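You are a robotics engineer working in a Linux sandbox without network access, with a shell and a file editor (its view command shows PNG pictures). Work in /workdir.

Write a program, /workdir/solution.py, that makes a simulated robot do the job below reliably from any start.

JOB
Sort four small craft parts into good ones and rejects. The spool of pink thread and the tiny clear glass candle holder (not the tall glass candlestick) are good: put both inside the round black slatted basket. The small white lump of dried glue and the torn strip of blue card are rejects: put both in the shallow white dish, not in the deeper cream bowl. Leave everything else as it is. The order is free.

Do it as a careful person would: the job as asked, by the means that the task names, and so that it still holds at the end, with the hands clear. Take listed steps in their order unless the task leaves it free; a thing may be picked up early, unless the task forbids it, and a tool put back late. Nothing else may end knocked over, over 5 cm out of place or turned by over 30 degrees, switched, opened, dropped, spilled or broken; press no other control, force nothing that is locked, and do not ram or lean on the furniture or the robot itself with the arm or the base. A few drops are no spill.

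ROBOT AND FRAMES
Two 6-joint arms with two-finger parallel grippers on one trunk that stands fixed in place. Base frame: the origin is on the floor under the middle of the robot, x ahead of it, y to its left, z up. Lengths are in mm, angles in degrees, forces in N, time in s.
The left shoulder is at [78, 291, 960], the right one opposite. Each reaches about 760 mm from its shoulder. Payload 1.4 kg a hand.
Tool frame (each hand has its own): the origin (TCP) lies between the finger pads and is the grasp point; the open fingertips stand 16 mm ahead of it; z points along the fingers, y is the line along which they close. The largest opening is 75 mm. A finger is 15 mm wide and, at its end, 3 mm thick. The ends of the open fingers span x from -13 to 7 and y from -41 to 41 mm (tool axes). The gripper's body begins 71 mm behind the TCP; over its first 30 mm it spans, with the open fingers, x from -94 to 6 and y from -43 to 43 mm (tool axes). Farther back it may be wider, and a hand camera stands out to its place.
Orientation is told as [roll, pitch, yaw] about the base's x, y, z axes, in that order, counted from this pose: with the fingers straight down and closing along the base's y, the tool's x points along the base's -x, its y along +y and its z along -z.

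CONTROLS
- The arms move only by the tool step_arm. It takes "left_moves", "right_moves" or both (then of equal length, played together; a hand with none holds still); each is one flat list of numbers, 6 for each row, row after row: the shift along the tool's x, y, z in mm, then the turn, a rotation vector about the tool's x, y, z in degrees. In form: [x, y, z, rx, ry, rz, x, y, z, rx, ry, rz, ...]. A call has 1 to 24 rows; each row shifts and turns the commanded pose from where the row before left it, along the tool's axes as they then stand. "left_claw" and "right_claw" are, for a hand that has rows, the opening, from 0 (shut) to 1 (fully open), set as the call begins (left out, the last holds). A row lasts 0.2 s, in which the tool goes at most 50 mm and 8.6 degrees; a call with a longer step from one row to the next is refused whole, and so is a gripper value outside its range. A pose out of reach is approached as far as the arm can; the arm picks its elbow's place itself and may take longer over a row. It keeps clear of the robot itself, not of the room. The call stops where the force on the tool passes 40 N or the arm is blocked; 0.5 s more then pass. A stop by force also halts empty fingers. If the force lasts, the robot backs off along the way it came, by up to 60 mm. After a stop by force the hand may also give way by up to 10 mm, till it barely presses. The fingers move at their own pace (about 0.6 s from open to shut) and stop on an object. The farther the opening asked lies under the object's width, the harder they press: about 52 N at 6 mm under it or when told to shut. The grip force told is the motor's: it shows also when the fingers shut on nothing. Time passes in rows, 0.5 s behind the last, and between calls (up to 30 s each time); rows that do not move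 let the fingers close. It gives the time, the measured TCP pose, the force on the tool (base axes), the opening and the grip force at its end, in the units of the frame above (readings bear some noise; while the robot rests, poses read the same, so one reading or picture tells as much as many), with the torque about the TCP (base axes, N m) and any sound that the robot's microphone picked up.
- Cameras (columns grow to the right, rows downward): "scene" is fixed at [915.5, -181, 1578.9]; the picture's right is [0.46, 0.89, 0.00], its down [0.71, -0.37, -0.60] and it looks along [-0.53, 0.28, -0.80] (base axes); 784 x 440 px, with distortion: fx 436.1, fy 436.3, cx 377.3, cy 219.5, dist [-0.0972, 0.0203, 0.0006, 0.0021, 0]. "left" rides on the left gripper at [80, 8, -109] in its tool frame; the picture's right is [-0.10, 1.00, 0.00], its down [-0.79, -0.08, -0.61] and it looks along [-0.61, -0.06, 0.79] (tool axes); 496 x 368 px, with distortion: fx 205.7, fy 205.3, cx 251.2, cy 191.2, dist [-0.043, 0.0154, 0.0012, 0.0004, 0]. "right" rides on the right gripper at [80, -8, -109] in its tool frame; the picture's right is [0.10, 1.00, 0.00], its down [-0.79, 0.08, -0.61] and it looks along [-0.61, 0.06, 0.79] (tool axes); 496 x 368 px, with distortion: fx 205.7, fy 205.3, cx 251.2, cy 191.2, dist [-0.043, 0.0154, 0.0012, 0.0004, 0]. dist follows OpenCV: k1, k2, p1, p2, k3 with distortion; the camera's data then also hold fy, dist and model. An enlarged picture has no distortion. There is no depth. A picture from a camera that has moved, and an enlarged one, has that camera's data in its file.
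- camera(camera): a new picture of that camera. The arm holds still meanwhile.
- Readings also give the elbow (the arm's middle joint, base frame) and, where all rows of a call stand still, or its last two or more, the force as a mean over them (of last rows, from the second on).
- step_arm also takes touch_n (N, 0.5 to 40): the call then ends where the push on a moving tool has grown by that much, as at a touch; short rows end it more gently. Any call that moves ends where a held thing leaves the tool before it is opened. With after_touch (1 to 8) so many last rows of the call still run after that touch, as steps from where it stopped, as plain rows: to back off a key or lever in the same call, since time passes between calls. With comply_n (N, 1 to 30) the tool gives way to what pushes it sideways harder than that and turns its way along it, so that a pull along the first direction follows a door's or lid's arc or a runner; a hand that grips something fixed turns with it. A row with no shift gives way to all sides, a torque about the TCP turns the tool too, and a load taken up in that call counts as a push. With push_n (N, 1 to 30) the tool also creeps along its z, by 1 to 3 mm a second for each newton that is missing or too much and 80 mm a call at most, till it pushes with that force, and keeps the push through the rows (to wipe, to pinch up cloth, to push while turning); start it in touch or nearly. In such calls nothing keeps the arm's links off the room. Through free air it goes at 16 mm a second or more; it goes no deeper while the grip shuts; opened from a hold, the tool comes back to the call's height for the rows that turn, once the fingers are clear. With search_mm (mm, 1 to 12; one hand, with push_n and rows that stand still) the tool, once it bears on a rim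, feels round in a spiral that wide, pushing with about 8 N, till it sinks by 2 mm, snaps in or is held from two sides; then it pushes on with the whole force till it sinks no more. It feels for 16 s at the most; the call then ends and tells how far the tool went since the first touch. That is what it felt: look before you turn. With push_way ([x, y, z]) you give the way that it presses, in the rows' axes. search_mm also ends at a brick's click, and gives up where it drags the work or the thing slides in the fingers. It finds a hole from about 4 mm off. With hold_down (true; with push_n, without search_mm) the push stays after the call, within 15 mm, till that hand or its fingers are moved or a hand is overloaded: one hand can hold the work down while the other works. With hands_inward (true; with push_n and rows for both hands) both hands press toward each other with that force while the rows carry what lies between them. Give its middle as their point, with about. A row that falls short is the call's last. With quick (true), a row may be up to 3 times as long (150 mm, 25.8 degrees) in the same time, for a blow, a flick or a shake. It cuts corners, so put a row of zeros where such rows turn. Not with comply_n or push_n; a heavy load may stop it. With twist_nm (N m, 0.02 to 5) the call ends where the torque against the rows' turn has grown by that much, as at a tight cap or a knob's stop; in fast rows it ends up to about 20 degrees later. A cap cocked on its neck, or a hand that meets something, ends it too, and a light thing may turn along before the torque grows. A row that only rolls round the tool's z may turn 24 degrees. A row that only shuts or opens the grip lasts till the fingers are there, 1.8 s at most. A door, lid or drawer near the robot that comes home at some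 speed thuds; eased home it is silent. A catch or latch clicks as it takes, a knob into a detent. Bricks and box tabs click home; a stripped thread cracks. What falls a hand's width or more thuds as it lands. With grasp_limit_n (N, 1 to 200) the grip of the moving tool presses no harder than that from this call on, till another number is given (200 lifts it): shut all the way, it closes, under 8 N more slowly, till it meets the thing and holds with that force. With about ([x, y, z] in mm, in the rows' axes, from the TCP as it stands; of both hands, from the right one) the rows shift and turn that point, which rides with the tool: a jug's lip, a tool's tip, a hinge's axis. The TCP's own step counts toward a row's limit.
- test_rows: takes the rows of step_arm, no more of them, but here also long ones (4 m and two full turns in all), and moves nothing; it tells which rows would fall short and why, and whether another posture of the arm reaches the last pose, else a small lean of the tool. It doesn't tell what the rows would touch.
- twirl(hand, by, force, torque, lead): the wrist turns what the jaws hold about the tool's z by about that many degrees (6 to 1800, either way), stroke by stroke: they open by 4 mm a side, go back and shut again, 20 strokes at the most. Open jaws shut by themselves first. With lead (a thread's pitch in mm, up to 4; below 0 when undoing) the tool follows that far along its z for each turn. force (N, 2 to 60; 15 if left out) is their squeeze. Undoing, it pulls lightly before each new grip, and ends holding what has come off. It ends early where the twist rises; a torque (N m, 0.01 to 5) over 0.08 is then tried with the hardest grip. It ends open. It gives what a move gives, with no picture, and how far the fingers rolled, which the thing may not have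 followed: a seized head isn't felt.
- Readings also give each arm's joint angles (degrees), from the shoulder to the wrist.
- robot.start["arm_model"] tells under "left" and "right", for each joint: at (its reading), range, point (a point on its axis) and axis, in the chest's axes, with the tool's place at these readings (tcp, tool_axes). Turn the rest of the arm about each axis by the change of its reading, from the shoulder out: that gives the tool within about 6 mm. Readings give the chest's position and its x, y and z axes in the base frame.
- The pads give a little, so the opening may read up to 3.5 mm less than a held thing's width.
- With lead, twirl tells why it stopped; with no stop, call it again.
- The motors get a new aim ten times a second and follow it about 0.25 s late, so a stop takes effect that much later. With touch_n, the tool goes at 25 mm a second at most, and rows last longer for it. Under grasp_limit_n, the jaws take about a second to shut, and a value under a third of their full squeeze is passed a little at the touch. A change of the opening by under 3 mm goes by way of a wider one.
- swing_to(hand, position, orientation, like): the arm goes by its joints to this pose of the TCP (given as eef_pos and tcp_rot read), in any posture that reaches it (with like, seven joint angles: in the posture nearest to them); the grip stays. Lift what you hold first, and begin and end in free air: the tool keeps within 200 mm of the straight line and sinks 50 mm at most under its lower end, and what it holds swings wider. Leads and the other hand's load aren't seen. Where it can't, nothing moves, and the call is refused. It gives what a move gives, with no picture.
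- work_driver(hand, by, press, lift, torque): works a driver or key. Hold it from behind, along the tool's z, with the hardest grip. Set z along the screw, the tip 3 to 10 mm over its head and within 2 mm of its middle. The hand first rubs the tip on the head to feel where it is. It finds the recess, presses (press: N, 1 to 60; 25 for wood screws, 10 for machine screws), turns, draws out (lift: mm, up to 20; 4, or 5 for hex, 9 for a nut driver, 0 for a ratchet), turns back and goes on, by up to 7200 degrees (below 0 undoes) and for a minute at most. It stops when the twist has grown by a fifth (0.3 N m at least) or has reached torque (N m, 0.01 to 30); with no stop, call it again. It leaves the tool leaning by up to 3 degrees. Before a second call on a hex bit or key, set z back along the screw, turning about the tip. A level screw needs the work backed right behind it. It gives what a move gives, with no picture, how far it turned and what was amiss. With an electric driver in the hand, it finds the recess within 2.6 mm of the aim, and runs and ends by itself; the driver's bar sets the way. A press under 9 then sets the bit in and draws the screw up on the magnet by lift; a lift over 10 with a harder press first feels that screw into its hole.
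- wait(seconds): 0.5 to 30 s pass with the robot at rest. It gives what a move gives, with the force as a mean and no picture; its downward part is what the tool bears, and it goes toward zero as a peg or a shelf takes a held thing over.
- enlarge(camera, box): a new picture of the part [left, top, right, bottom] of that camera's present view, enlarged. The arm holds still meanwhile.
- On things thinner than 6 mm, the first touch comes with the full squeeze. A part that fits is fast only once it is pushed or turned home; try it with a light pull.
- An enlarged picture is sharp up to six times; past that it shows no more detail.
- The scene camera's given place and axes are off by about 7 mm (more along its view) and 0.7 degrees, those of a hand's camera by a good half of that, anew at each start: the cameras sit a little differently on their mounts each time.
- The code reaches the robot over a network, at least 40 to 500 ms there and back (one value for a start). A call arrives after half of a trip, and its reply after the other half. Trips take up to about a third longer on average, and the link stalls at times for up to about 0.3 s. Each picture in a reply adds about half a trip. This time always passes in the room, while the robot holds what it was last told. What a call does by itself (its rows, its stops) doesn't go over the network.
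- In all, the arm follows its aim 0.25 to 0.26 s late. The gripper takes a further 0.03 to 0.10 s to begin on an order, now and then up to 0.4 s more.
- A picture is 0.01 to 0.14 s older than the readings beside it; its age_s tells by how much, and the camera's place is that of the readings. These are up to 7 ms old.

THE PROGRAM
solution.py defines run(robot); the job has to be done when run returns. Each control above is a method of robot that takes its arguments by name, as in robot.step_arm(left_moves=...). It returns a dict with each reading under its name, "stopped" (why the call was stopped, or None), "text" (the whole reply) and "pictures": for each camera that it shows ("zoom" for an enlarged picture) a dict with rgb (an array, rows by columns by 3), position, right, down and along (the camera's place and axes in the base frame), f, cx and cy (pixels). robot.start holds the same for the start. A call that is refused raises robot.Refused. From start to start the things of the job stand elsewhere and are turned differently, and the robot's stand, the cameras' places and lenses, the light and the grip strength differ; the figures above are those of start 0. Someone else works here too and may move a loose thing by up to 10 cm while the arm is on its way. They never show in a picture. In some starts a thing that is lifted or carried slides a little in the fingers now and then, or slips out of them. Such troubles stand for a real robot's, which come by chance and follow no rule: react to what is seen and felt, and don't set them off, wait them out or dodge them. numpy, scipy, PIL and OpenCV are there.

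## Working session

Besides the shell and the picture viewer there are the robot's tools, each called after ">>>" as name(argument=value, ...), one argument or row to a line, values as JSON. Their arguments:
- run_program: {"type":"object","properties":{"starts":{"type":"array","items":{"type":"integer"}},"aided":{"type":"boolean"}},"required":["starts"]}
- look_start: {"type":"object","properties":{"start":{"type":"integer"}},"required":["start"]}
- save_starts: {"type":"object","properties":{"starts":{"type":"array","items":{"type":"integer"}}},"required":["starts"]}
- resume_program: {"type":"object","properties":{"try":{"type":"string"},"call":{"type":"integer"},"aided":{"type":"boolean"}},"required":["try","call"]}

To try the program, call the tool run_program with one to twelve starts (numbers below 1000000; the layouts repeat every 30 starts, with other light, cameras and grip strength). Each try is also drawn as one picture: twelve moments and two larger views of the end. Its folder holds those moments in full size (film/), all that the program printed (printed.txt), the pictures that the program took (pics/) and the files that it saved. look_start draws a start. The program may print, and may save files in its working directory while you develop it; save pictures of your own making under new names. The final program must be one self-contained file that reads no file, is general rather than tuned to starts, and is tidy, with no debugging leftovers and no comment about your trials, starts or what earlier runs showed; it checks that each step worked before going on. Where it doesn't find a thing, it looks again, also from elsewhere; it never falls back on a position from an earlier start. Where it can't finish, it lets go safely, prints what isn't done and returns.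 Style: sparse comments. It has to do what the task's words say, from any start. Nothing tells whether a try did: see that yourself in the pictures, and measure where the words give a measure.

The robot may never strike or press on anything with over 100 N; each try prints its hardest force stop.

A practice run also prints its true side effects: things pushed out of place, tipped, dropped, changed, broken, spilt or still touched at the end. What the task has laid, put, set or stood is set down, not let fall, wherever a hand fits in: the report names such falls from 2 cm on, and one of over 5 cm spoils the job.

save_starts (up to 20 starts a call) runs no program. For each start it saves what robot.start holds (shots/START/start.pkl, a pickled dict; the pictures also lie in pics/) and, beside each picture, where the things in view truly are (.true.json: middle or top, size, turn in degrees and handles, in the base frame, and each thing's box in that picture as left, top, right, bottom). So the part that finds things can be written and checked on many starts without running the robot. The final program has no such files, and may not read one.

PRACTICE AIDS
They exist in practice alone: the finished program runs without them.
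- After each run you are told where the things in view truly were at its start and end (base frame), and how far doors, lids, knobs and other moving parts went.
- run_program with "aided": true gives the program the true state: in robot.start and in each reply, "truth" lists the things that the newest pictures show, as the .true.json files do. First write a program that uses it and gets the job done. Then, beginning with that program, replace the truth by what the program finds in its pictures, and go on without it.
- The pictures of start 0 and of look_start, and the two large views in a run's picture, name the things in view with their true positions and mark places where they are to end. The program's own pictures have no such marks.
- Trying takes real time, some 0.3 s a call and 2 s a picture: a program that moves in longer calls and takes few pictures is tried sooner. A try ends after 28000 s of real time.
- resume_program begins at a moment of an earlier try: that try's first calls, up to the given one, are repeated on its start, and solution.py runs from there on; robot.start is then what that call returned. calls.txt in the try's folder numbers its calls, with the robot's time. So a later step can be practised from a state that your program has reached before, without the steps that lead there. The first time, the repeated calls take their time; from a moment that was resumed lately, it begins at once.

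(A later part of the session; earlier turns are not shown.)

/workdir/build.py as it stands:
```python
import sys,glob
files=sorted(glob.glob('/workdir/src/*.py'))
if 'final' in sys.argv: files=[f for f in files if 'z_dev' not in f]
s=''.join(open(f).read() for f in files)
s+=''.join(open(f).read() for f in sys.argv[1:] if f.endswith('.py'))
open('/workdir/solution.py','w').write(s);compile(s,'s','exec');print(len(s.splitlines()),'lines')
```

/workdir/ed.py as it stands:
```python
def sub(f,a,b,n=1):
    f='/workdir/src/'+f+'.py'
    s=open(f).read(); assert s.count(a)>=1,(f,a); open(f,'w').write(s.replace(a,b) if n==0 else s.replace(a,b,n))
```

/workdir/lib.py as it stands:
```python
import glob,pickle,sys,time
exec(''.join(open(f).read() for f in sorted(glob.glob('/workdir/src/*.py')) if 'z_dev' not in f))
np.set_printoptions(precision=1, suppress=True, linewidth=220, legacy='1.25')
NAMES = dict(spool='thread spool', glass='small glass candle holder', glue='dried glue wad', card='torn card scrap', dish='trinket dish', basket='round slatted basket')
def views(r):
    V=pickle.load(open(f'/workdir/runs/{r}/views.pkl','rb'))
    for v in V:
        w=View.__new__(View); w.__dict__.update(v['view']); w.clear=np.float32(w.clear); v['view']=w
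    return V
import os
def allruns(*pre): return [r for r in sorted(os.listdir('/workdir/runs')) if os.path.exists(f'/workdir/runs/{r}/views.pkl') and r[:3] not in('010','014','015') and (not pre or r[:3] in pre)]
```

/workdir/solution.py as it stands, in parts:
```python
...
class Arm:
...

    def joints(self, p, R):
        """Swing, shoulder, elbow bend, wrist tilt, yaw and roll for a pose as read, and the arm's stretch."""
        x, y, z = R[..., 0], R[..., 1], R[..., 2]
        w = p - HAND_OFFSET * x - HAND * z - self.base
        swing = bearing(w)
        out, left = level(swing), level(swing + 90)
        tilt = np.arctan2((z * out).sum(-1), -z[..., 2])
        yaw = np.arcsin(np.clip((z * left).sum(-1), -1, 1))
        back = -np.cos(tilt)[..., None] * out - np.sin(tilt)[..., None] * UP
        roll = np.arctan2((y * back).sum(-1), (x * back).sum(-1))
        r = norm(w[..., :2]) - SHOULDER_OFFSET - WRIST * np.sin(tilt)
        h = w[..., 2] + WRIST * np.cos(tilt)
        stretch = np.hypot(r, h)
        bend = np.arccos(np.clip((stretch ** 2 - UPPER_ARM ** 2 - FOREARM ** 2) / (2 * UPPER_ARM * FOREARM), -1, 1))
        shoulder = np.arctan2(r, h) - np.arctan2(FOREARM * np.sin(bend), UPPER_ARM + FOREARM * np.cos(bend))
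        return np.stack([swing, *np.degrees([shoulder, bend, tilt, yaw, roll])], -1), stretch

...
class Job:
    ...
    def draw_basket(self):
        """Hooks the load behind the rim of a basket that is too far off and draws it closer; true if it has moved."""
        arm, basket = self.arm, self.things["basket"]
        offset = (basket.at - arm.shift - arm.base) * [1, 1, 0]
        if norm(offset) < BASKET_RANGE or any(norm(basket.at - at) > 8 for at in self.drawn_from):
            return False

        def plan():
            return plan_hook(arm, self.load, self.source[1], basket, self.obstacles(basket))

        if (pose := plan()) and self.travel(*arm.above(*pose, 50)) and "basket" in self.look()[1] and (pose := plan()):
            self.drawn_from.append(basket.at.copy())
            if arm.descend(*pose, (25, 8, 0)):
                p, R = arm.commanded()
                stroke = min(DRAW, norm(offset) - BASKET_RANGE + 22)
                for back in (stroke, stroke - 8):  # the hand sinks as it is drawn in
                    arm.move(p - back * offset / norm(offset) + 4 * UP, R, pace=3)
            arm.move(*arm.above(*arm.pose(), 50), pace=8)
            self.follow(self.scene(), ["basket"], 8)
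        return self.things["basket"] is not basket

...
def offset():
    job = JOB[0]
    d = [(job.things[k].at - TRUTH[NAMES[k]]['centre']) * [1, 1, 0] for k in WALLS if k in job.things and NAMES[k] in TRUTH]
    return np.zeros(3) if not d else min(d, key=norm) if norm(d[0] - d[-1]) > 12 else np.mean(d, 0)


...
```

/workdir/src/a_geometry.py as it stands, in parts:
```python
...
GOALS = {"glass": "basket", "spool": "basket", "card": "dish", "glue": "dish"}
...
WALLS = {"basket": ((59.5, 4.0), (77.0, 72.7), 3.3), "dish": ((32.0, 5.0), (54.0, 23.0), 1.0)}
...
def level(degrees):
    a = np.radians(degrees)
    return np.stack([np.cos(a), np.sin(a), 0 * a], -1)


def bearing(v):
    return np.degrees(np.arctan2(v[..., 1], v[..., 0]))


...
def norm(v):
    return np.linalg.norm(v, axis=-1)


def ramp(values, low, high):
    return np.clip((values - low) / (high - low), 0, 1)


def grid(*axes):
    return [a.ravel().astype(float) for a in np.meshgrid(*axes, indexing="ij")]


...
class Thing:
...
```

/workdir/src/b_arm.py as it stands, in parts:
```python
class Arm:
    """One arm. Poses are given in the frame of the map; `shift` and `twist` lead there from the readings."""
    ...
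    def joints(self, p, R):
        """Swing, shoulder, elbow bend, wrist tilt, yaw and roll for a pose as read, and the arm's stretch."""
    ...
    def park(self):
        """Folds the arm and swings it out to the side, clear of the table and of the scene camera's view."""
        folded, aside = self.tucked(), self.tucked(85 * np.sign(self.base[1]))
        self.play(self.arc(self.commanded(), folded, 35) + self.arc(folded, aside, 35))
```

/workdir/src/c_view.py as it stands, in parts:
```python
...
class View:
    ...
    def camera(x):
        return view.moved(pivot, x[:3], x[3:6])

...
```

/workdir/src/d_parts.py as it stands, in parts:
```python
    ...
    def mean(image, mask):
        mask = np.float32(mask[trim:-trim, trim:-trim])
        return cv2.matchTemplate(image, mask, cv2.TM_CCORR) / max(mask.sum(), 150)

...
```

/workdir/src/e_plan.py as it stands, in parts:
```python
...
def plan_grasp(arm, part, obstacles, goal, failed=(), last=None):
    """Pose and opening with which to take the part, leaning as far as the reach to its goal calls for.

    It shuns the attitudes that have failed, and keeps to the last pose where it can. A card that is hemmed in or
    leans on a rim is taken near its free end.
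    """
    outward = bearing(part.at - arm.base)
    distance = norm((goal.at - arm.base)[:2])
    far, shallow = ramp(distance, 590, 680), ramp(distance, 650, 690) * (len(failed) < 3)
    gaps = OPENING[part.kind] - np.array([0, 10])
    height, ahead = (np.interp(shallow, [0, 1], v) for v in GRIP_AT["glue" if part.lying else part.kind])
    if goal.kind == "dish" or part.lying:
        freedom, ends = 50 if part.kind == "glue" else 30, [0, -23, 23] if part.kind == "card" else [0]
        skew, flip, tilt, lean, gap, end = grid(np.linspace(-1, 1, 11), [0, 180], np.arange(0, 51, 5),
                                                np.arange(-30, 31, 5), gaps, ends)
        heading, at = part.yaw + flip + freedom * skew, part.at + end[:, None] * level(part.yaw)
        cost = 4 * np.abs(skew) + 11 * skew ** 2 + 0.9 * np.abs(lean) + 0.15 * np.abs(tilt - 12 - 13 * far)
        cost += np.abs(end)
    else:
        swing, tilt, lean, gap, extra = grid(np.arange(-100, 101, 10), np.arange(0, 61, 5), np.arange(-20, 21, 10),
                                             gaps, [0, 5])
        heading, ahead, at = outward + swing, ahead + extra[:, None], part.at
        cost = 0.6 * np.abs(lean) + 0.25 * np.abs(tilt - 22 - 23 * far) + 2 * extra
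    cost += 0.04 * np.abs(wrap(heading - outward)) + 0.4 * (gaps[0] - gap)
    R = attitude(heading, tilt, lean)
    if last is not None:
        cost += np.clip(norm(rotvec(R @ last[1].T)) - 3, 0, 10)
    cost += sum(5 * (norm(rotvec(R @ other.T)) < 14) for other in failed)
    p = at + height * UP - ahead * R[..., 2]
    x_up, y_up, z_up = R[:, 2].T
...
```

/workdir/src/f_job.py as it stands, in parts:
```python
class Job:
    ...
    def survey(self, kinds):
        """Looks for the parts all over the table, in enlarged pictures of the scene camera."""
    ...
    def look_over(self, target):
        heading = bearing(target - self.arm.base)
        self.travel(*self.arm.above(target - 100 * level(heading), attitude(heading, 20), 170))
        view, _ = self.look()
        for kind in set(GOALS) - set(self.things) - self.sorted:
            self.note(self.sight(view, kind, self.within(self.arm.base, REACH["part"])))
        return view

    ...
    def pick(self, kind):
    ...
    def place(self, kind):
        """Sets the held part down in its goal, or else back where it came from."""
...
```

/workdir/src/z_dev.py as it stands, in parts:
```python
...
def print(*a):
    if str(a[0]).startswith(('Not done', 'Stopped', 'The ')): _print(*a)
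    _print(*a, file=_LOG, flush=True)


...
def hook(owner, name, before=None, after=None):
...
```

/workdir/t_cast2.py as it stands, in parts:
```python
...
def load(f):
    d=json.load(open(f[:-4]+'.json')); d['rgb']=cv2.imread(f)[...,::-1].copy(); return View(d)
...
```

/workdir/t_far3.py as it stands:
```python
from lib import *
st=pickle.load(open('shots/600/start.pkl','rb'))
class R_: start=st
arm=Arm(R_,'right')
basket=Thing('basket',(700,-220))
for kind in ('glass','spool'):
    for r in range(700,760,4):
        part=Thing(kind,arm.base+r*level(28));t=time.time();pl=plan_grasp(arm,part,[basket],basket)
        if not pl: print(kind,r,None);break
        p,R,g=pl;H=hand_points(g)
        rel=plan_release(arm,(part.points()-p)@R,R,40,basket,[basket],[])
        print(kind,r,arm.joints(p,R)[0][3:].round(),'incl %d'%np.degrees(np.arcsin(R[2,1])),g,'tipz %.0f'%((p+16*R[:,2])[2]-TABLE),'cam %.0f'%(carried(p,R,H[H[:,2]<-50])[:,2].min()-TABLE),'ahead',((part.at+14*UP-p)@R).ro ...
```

View /workdir/runs/084_start5081/film.png

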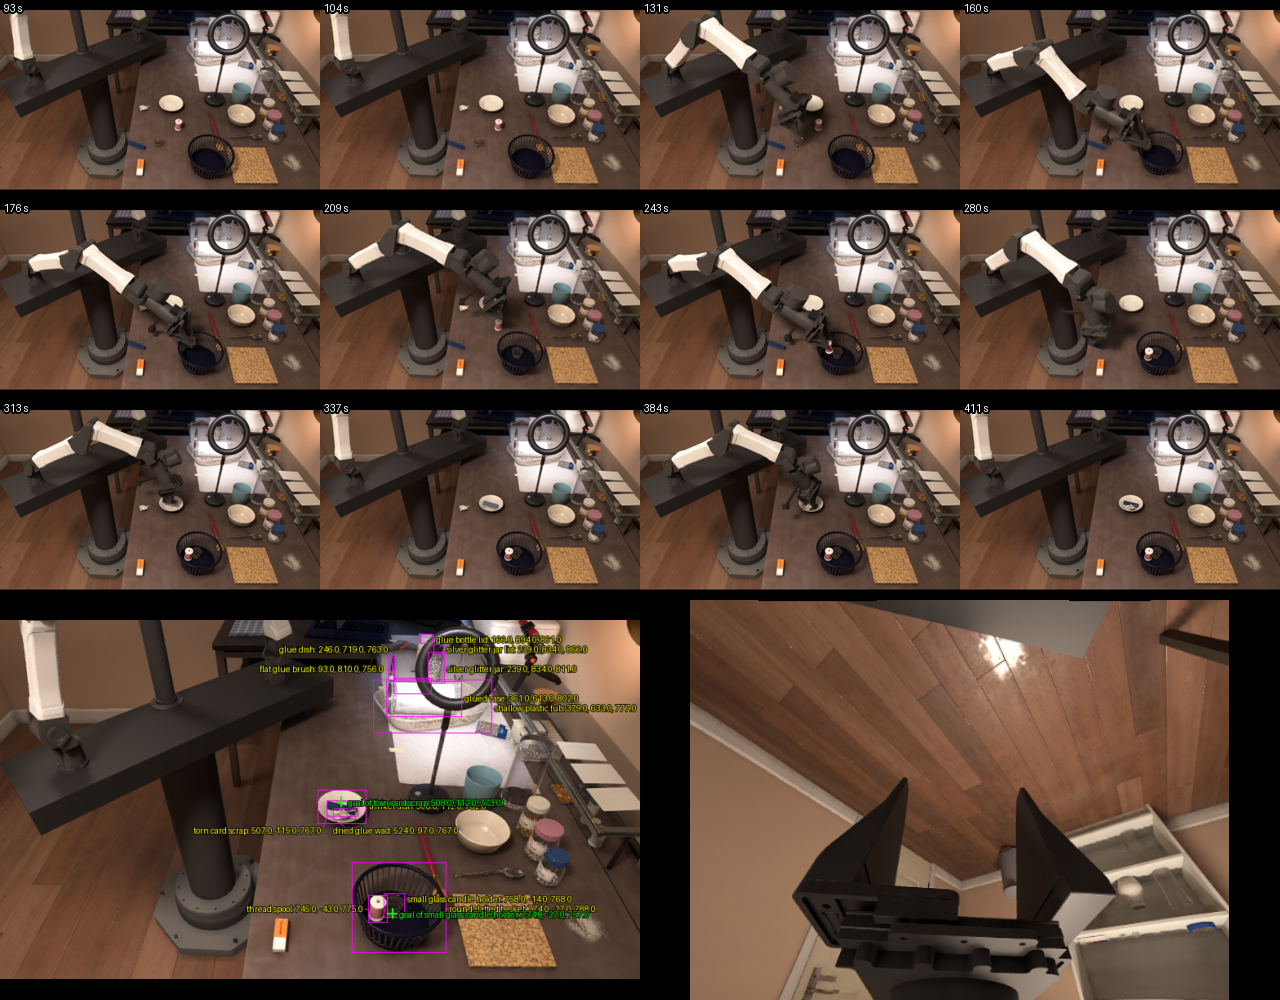

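```bash
cd /workdir && rm -rf src_084 && cp -r src src_084 && python3 - <<'EOF'
from ed import sub
sub('e_plan','''        swing, tilt, lean, gap, extra = grid(np.arange(-100, 101, 10), np.arange(0, 61, 5), np.arange(-20, 21, 10),
                                             gaps, [0, 5])
''','''        swings, tilts, leans = np.arange(-100, 101, 10), np.arange(0, 61, 5), np.arange(-20, 21, 10)
        if norm((part.at - arm.shift - arm.base)[:2]) > 700:
            swings, tilts, leans = np.arange(-40, 41, 5), np.arange(45, 59), np.arange(-20, 21, 5)
        swing, tilt, lean, gap, extra = grid(swings, tilts, leans, gaps, [0, 5])
''')
EOF
python3 t_far3.py; cat > r_far.py <<'EOF'


_run2 = run
def run(robot):
    robot.start.setdefault('arm_model', {'right': {'point': [[60.0, -300.0, -40.9]]}, 'left': {'point': [[60.0, 300.0, -40.9]]}})
    robot.start['pictures'] = {'scene': robot.camera(camera='scene')['pictures']['scene']}
    def seed(r, job, robot):
        job.gains['right'] = np.ones(3)
    hook(Job, '__init__', None, seed)
    _run2(robot)
def work(self):
    self.survey(GOALS)
    Arm(self.robot, "left").park()
    middle = np.mean([self.things[kind].at for kind in WALLS], axis=0)
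    self.look_over(middle - 60 * level(bearing(middle - self.arm.base)))
    if self.pick('glass'): self.place('glass')
Job.work = work
EOF
python3 build.py r_far.py
```

```text
glass 700 [53.  2. 27.] incl -19 56.0 tipz 17 cam 19 ahead [8. 4. 9.] 0.2s [ 23.3 -16.7   0.4  -4.8   0. ]
glass 704 [53.  2. 27.] incl -19 56.0 tipz 17 cam 19 ahead [8. 4. 9.] 0.3s [ 23.3 -16.7   0.4  -4.8   0. ]
glass 708 [53.  2. 27.] incl -19 56.0 tipz 18 cam 20 ahead [ 6.  3. 12.] 0.2s [ 30.3 -11.9   9.6  -4.3   0. ]
glass 712 None
spool 700 [53.  2. 27.] incl -19 54.0 tipz 24 cam 26 ahead [13.  6. 13.] 0.1s [ 29.  -13.7   4.   -0.4   0. ]
spool 704 [55. -1. 24.] incl -20 54.0 tipz 24 cam 21 ahead [13.  6. 12.] 0.2s [ 28.  -17.2  -1.6  -0.1   0. ]
spool 708 [55.  4. 27.] incl -19 54.0 tipz 24 cam 18 ahead [14.  6. 12.] 0.2s [ 27.4 -16.9   0.2  -1.3   0. ]
spool 712 [55.  4. 27.] incl -19 54.0 tipz 27 cam 21 ahead [14.  6. 17.] 0.2s [ 31.6 -17.3  -0.5  -1.6   0. ]
spool 716 [55.  4. 27.] incl -19 54.0 tipz 27 cam 21 ahead [14.  6. 17.] 0.2s [ 31.6 -17.3  -0.5  -1.6   0. ]
spool 720 [57.  0. 24.] incl -20 54.0 tipz 27 cam 16 ahead [14.  6. 17.] 0.2s [ 28.6 -22.   -5.5  -2.6   0. ]
spool 724 None
1658 lines
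```

>>> resume_program(
  try="076_start5057",
  call=20,
  aided=true,
)

```text
start 5057: the program ran to its end; ended at 110 s after 40 calls; force stops 0; side effects: none; picture: runs/085_start5057/film.png
truly, at the start (base frame, mm): thread spool middle [493.0, -30.0, 771.0], turned -117.0 degrees; round slatted basket middle [727.0, -145.0, 788.0], turned 23.0 degrees; small glass candle holder middle [619.0, -28.0, 764.0], turned -84.0 degrees; dried glue wad middle [413.0, 2.0, 756.0], turned -92.0 degrees; trinket dish middle [462.0, 87.0, 762.0], turned -46.0 degrees; torn card scrap middle [548.0, -80.0, 759.0], turned 72.0 degrees; ring light middle [549.0, 286.0, 955.0], turned -45.0 degrees; eraser middle [589.0, -196.0, 756.0], turned -45.0 degrees; ring light key middle [528.0, 274.0, 772.0], slid to -0.0 (shut 0.0, open 2.0)
truly, at the end (base frame, mm): thread spool middle [493.0, -30.0, 771.0], turned -117.0 degrees; round slatted basket middle [727.0, -145.0, 788.0], turned 23.0 degrees; small glass candle holder middle [753.0, -166.0, 768.0], turned -78.0 degrees; dried glue wad middle [413.0, 2.0, 756.0], turned -92.0 degrees; trinket dish middle [462.0, 87.0, 762.0], turned -46.0 degrees; torn card scrap middle [548.0, -80.0, 759.0], turned 72.0 degrees; glued vase middle [290.0, 613.0, 802.0], turned -45.0 degrees; glue dish middle [176.0, 719.0, 763.0], turned -26.0 degrees; shallow plastic tub middle [309.0, 633.0, 777.0], turned -28.0 degrees; silver glitter jar lid middle [168.0, 834.0, 866.0], turned -45.0 degrees; flat glue brush middle [22.0, 810.0, 756.0], turned -53.0 degrees; silver glitter jar middle [168.0, 834.0, 811.0], turned -45.0 degrees; glue bottle lid middle [95.0, 894.0, 861.0], turned 105.0 degrees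; plastic offcut middle [93.0, 851.0, 751.0], turned -38.0 degrees; glue bottle middle [95.0, 894.0, 807.0], turned 105.0 degrees; tall glass candlestick middle [260.0, 861.0, 852.0], turned -35.0 degrees
truly, parts that move: ring light key slides from 0 (shut) to 2 (open) mm: -0 at the start, -0 to -0 on the way, -0 at the end
Not done: the glass is not in the basket.
Not done: the spool is not in the basket.
Not done: the card is not in the dish.
Not done: the glue is not in the dish.
```

```bash
cd /workdir && sed -n '/^PICK/,$p' runs/085_start5057/dev.txt | cut -c1-200; grep -n "shift" runs/079_start5057/dev.txt | head -3
```

```text
PICK glass 58.0 glass 0.78 at [716. -34.] yaw 0 err [-0.1  2.1]
  plan tilt 55 yaw -5 roll 20 gap 46 r 707 skew 32
  look #9 ['basket'] twist [-3.2 -0.4  1.5] shift [ 0.6 -1.9 -1.9] mounts 1
  spot glass 0.81 at [715. -34.] yaw 0 err [-1.1  2. ] (close 0.81)
  plan tilt 55 yaw -5 roll 20 gap 46 r 706 skew 32
  look #13 ['basket'] twist [-4.4 -1.7  1.5] shift [ 0.3 -0.8 -1.8] mounts 1
  spot glass 0.81 at [713. -36.] yaw 0 err [-3.3 -0.1] (close 0.81)
  plan tilt 55 yaw -5 roll 20 gap 46 r 704 skew 32
  MOVED small glass candle holder [713.0, -15.0, 764.0] [716.0, -15.0, 767.0] call 18
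  shut    #18 tips 15.8 cmd [ 0.1 -9.4 -9. ] F [0.6 0.2 0.9] gap 30.2 15.7 obj(tool) [ 8.7  2.8 20.8] z 767.0 tilt 12
  margin 273
  picked  #20 tips 48.4 cmd [ 4.7 -0.5 17.3] F [ 6.5  3.  -2.3] gap 30.0 15.0 obj(tool) [10.3  0.  22.5] z 798.0 tilt 13
  fall 6 [ 13.9 -23.5  18.4  -4.8   5.3]
  look #22 ['basket'] twist [-3.5 -0.   1.7] shift [ 0.2  3.6 -2.1] mounts 1
  fall 4 [ 14.5 -19.8  18.9  -6.2   3.5]
    steer #24 miss [2.1 2.4 7.9] z 135 cmd [ 4.  -7.4  0.3] F [3.7 0.1 1.4] room 66.1
    steer #25 miss [ 0.1  0.5 -1. ] z 135 cmd [ 3.9 -7.8  1.3] F [6.9 1.8 1.4] room 58.2
    steer #26 miss [-0.3 -0.   0.6] z 115 cmd [ 4.2 -7.8  0.7] F [-12.2  -2.3   0.1] room 42.8
    steer #28 miss [-0.9 -1.3 -1.7] z 95 cmd [ 5.1 -6.5  2.4] F [-17.4  -3.1   0.8] room 28.6
    steer #29 miss [ 0.5 -0.4  2.5] z 72 cmd [ 4.7 -6.  -0.1] F [-8.8 -1.7  1. ] room 23.4
    steer #30 miss [-1.2  0.1 -3.6] z 59 cmd [ 5.9 -6.1  3.5] F [-2.9 -0.2 -0.9] room 11.5
    steer #31 miss [1.9 0.7 3.1] z 47 cmd [ 4.  -6.8  0.4] F [-7.8 -0.7  1.5] room 10.9
    steer #32 miss [-0.7 -0.  -5.3] z 47 cmd [ 4.7 -6.7  5.7] F [-9.9 -1.6  0.5] room 3.7
  lowered #33 tips 21.2 cmd [ 4.7 -6.7  5.7] F [-9.9 -1.6  0.5] gap 30.0 14.7 obj(tool) [10.1  0.5 21.3] z 771.0 tilt 13
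  settled #33 tips 21.2 cmd [ 4.7 -6.7  5.7] F [-9.9 -1.6  0.5] gap 30.0 14.7 obj(tool) [10.1  0.5 21.3] z 771.0 tilt 13
Not done: the glass is not in the basket.
Not done: the spool is not in the basket.
Not done: the card is not in the dish.
Not done: the glue is not in the dish.
end cpu 10
10:  look #7 ['basket', 'dish'] twist [-2.8 -1.   2.3] shift [2.6 1.3 5. ] mounts 0
13:  look #9 ['basket'] twist [-1.6 -0.4  1.2] shift [ 1.1 -1.9  0.6] mounts 1
16:  look #13 ['basket'] twist [-2.6 -0.4  1. ] shift [ 1.  -1.2 -0. ] mounts 1
```

```bash
cd /workdir && python3 - <<'EOF'
from ed import sub
sub('e_plan','''    outward = bearing(part.at - arm.base)
    distance = norm((goal.at - arm.base)[:2])
    far, shallow = ramp(distance, 590, 680), ramp(distance, 650, 690) * (len(failed) < 3)
''','''    outward, remote = bearing(part.at - arm.base), norm((part.at - arm.shift - arm.base)[:2]) > 700
    distance = norm((goal.at - arm.base)[:2])
    far, shallow = ramp(distance, 590, 680), 1 if remote else ramp(distance, 650, 690) * (len(failed) < 3)
''')
sub('e_plan','''        if norm((part.at - arm.shift - arm.base)[:2]) > 700:
''','''        if remote:
''')
EOF
python3 t_far3.py; cat > t_far5.py <<'EOF'
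from lib import *
st=pickle.load(open('shots/600/start.pkl','rb'))
class R_: start=st
arm=Arm(R_,'right')
basket=Thing('basket',(730,-166));dish=Thing('dish',(465,63))
for x in range(712,740,4):
    part=Thing('glass',(x,-34));pl=plan_grasp(arm,part,[basket,dish],basket)
    print(x,int(norm((part.at-arm.base)[:2])),pl and (arm.joints(*pl[:2])[0][3:].round(),pl[2]))
for kind in ('card','glue'):
  for yaw in (0,45,90,135):
    best=None
    for r in range(640,740,5):
        if plan_grasp(arm,Thing(kind,arm.base+r*level(28),28+yaw),[dish],dish): best=r
    print(kind,yaw,best)
EOF
python3 t_far5.py
```

```text
glass 700 [53.  2. 27.] incl -19 56.0 tipz 17 cam 19 ahead [8. 4. 9.] 0.2s [ 23.3 -16.7   0.4  -4.8   0. ]
glass 704 [53. -2. 17.] incl -14 56.0 tipz 23 cam 20 ahead [11.  4. 15.] 0.2s [ 27.9 -19.8  -4.4  -0.1   0. ]
glass 708 [55. -1. 24.] incl -20 56.0 tipz 23 cam 20 ahead [10.  5. 15.] 0.2s [ 30.5 -17.2   1.7  -2.1   0. ]
glass 712 [55.  4. 27.] incl -19 56.0 tipz 23 cam 17 ahead [11.  5. 15.] 0.3s [ 31.2 -15.6   2.5  -3.3   0. ]
glass 716 [55.  4. 27.] incl -19 56.0 tipz 26 cam 20 ahead [11.  5. 20.] 0.2s [ 33.4 -19.7   0.3  -2.5   0. ]
glass 720 [55.  4. 27.] incl -19 56.0 tipz 26 cam 20 ahead [11.  5. 20.] 0.2s [ 33.4 -19.7   0.3  -2.5   0. ]
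glass 724 None
spool 700 [53.  2. 27.] incl -19 54.0 tipz 24 cam 26 ahead [13.  6. 13.] 0.1s [ 29.  -13.7   4.   -0.4   0. ]
spool 704 [55. -0. -0.] incl 0 54.0 tipz 33 cam 22 ahead [21. -0. 19.] 0.1s [ 28.2 -11.7   0.7  -0.1   0. ]
spool 708 [56. -0.  0.] incl 0 54.0 tipz 33 cam 20 ahead [22.  0. 19.] 0.1s [29.7 14.1  2.9  0.1  0. ]
spool 712 [56. -0.  0.] incl 0 54.0 tipz 33 cam 20 ahead [22.  0. 19.] 0.1s [29.7 14.1  2.9  0.1  0. ]
spool 716 [58.  1. 24.] incl -20 54.0 tipz 34 cam 20 ahead [20.  9. 18.] 0.1s [ 31.1 -17.4  -2.8  -0.4   0. ]
spool 720 [59.  1. 24.] incl -20 54.0 tipz 34 cam 18 ahead [20.  9. 17.] 0.2s [ 29.8 -20.5  -7.4  -0.7   0. ]
spool 724 [59.  1. 24.] incl -20 54.0 tipz 36 cam 21 ahead [20.  9. 22.] 0.1s [ 35.  -17.8   1.   -1.    0. ]
spool 728 [59.  1. 24.] incl -20 54.0 tipz 36 cam 21 ahead [20.  9. 22.] 0.1s [ 35.  -17.8   1.   -1.    0. ]
spool 732 None
712 704 (array([53., -5., -4.]), 46.0)
716 707 (array([54., -5., -4.]), 46.0)
720 711 (array([54., -5., -4.]), 46.0)
724 715 (array([ 56., -10.,  17.]), 46.0)
728 718 None
732 722 None
736 726 None
card 0 705
card 45 700
card 90 640
card 135 700
glue 0 680
glue 45 680
glue 90 655
glue 135 680
```

```bash
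cd /workdir && python3 - <<'EOF'
from ed import sub
sub('e_plan','''    outward, remote = bearing(part.at - arm.base), norm((part.at - arm.shift - arm.base)[:2]) > 700
    distance = norm((goal.at - arm.base)[:2])
    far, shallow = ramp(distance, 590, 680), 1 if remote else ramp(distance, 650, 690) * (len(failed) < 3)
''','''    outward = bearing(part.at - arm.base)
    remote, distance = ramp(norm(arm.offset(part)), 700, 714), norm((goal.at - arm.base)[:2])
    far, shallow = ramp(distance, 590, 680), max(ramp(distance, 650, 690) * (len(failed) < 3), remote)
''')
sub('b_arm','''    def joints(self, p, R):''','''    def offset(self, thing):
        """The level way from the arm's base to the thing."""
        return (thing.at - self.shift - self.base) * [1, 1, 0]

    def joints(self, p, R):''')
sub('f_job','''        offset = (basket.at - arm.shift - arm.base) * [1, 1, 0]
''','''        offset = arm.offset(basket)
''')
EOF
python3 t_far3.py | cut -c1-70; python3 t_far5.py | head -7; python3 build.py final; awk 'length>120' solution.py; python3 -m pyflakes solution.py 2>&1 | head; diff solution.py solution_080.bak
```

```text
glass 700 [53.  2. 27.] incl -19 56.0 tipz 17 cam 19 ahead [8. 4. 9.] 
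glass 704 [54.  3. 27.] incl -19 56.0 tipz 17 cam 16 ahead [ 8.  4. 10
glass 708 [55.  3. 27.] incl -20 56.0 tipz 19 cam 16 ahead [ 9.  4. 12
glass 712 [55.  4. 27.] incl -19 56.0 tipz 22 cam 16 ahead [10.  5. 14
glass 716 [55.  4. 27.] incl -19 56.0 tipz 26 cam 20 ahead [11.  5. 20
glass 720 [55.  4. 27.] incl -19 56.0 tipz 26 cam 20 ahead [11.  5. 20
glass 724 None
spool 700 [53.  2. 27.] incl -19 54.0 tipz 24 cam 26 ahead [13.  6. 13
spool 704 [54.  3. 21.] incl -14 54.0 tipz 26 cam 21 ahead [16.  5. 14
spool 708 [55.  3. 21.] incl -14 54.0 tipz 29 cam 21 ahead [18.  6. 16
spool 712 [56. -0.  0.] incl 0 54.0 tipz 35 cam 21 ahead [21. -0. 23.]
spool 716 [58.  1. 24.] incl -20 54.0 tipz 34 cam 20 ahead [20.  9. 18
spool 720 [59.  1. 24.] incl -20 54.0 tipz 34 cam 18 ahead [20.  9. 17
spool 724 [59.  1. 24.] incl -20 54.0 tipz 36 cam 21 ahead [20.  9. 22
spool 728 [59.  1. 24.] incl -20 54.0 tipz 36 cam 21 ahead [20.  9. 22
spool 732 None
712 704 (array([53., -5., -4.]), 46.0)
716 707 (array([53., -5., -4.]), 46.0)
720 711 (array([54., -5., -4.]), 46.0)
724 715 (array([ 56., -10.,  17.]), 46.0)
728 718 None
732 722 None
736 726 None
1497 lines
python3.13: No module named pyflakes
26,28d25
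< # Distance of the basket beyond which the load can't be lowered well into it, and how far it may be drawn closer.
< BASKET_RANGE, DRAW = 783, 36
< 
211,214d207
<     def offset(self, thing):
<         """The level way from the arm's base to the thing."""
<         return (thing.at - self.shift - self.base) * [1, 1, 0]
< 
851,852c844,845
<     remote, distance = ramp(norm(arm.offset(part)), 700, 714), norm((goal.at - arm.base)[:2])
<     far, shallow = ramp(distance, 590, 680), max(ramp(distance, 650, 690) * (len(failed) < 3), remote)
---
>     distance = norm((goal.at - arm.base)[:2])
>     far, shallow = ramp(distance, 590, 680), ramp(distance, 650, 690) * (len(failed) < 3)
863,866c856,857
<         swings, tilts, leans = np.arange(-100, 101, 10), np.arange(0, 61, 5), np.arange(-20, 21, 10)
<         if remote:
<             swings, tilts, leans = np.arange(-40, 41, 5), np.arange(45, 59), np.arange(-20, 21, 5)
<         swing, tilt, lean, gap, extra = grid(swings, tilts, leans, gaps, [0, 5])
---
>         swing, tilt, lean, gap, extra = grid(np.arange(-100, 101, 10), np.arange(0, 61, 5), np.arange(-20, 21, 10),
>                                              gaps, [0, 5])
941,957d931
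< def plan_hook(arm, held, upright, basket, obstacles):
<     """The pose in which the lower edge of the held points hangs behind the near rim of the basket."""
<     rim, top = WALLS["basket"][1]
<     outward = bearing(basket.at - arm.base)
<     tilt, swing, side, inside = grid(np.arange(10, 37, 2), *[np.arange(-20, 21, 10)] * 2, [13, 16, 19])
<     R = turn((outward + swing - bearing(upright[:, 1]) + 90)[:, None] * UP) @ upright
<     R = turn(tilt[:, None] * level(outward - 90)) @ R
<     points = held @ np.swapaxes(R, -1, -2)
<     heel = points[np.arange(len(R)), points[..., 2].argmin(1)]
<     p = basket.at - (rim - inside)[:, None] * level(outward + side) + (top - 15) * UP - heel
<     cost = tilt - 1.5 * inside + 0.1 * np.abs(swing) + 0.4 * np.abs(side)
<     cost[~arm.reaches(p, R, slack=2)] = np.inf
<     best = cheapest(cost, lambda i: sum(crowding(p[i] - back * level(outward), R[i], arm.gap, others, 9)
<                                         for back, others in ((0, obstacles + [basket]), (DRAW, obstacles))))
<     return None if best is None else (p[best], R[best])
< 
< 
1024d997
<         self.returned, self.drawn_from = [], []
1333,1353d1305
<     def draw_basket(self):
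<         """Hooks the load behind the rim of a basket that is too far off and draws it closer; true if it has moved."""
<         arm, basket = self.arm, self.things["basket"]
<         offset = arm.offset(basket)
<         if norm(offset) < BASKET_RANGE or any(norm(basket.at - at) > 8 for at in self.drawn_from):
<             return False
< 
<         def plan():
<             return plan_hook(arm, self.load, self.source[1], basket, self.obstacles(basket))
< 
<         if (pose := plan()) and self.travel(*arm.above(*pose, 50)) and "basket" in self.look()[1] and (pose := plan()):
<             self.drawn_from.append(basket.at.copy())
<             if arm.descend(*pose, (25, 8, 0)):
<                 p, R = arm.commanded()
<                 stroke = min(DRAW, norm(offset) - BASKET_RANGE + 22)
<                 for back in (stroke, stroke - 8):  # the hand sinks as it is drawn in
<                     arm.move(p - back * offset / norm(offset) + 4 * UP, R, pace=3)
<             arm.move(*arm.above(*arm.pose(), 50), pace=8)
<             self.follow(self.scene(), ["basket"], 8)
<         return self.things["basket"] is not basket
< 
1377,1378d1328
<             if GOALS[kind] == "basket" and self.draw_basket():
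<                 continue
1397d1346
<             self.returned.append(self.held)
1449,1450d1397
<             if self.returned.count(kind) > 2:
<                 break
```

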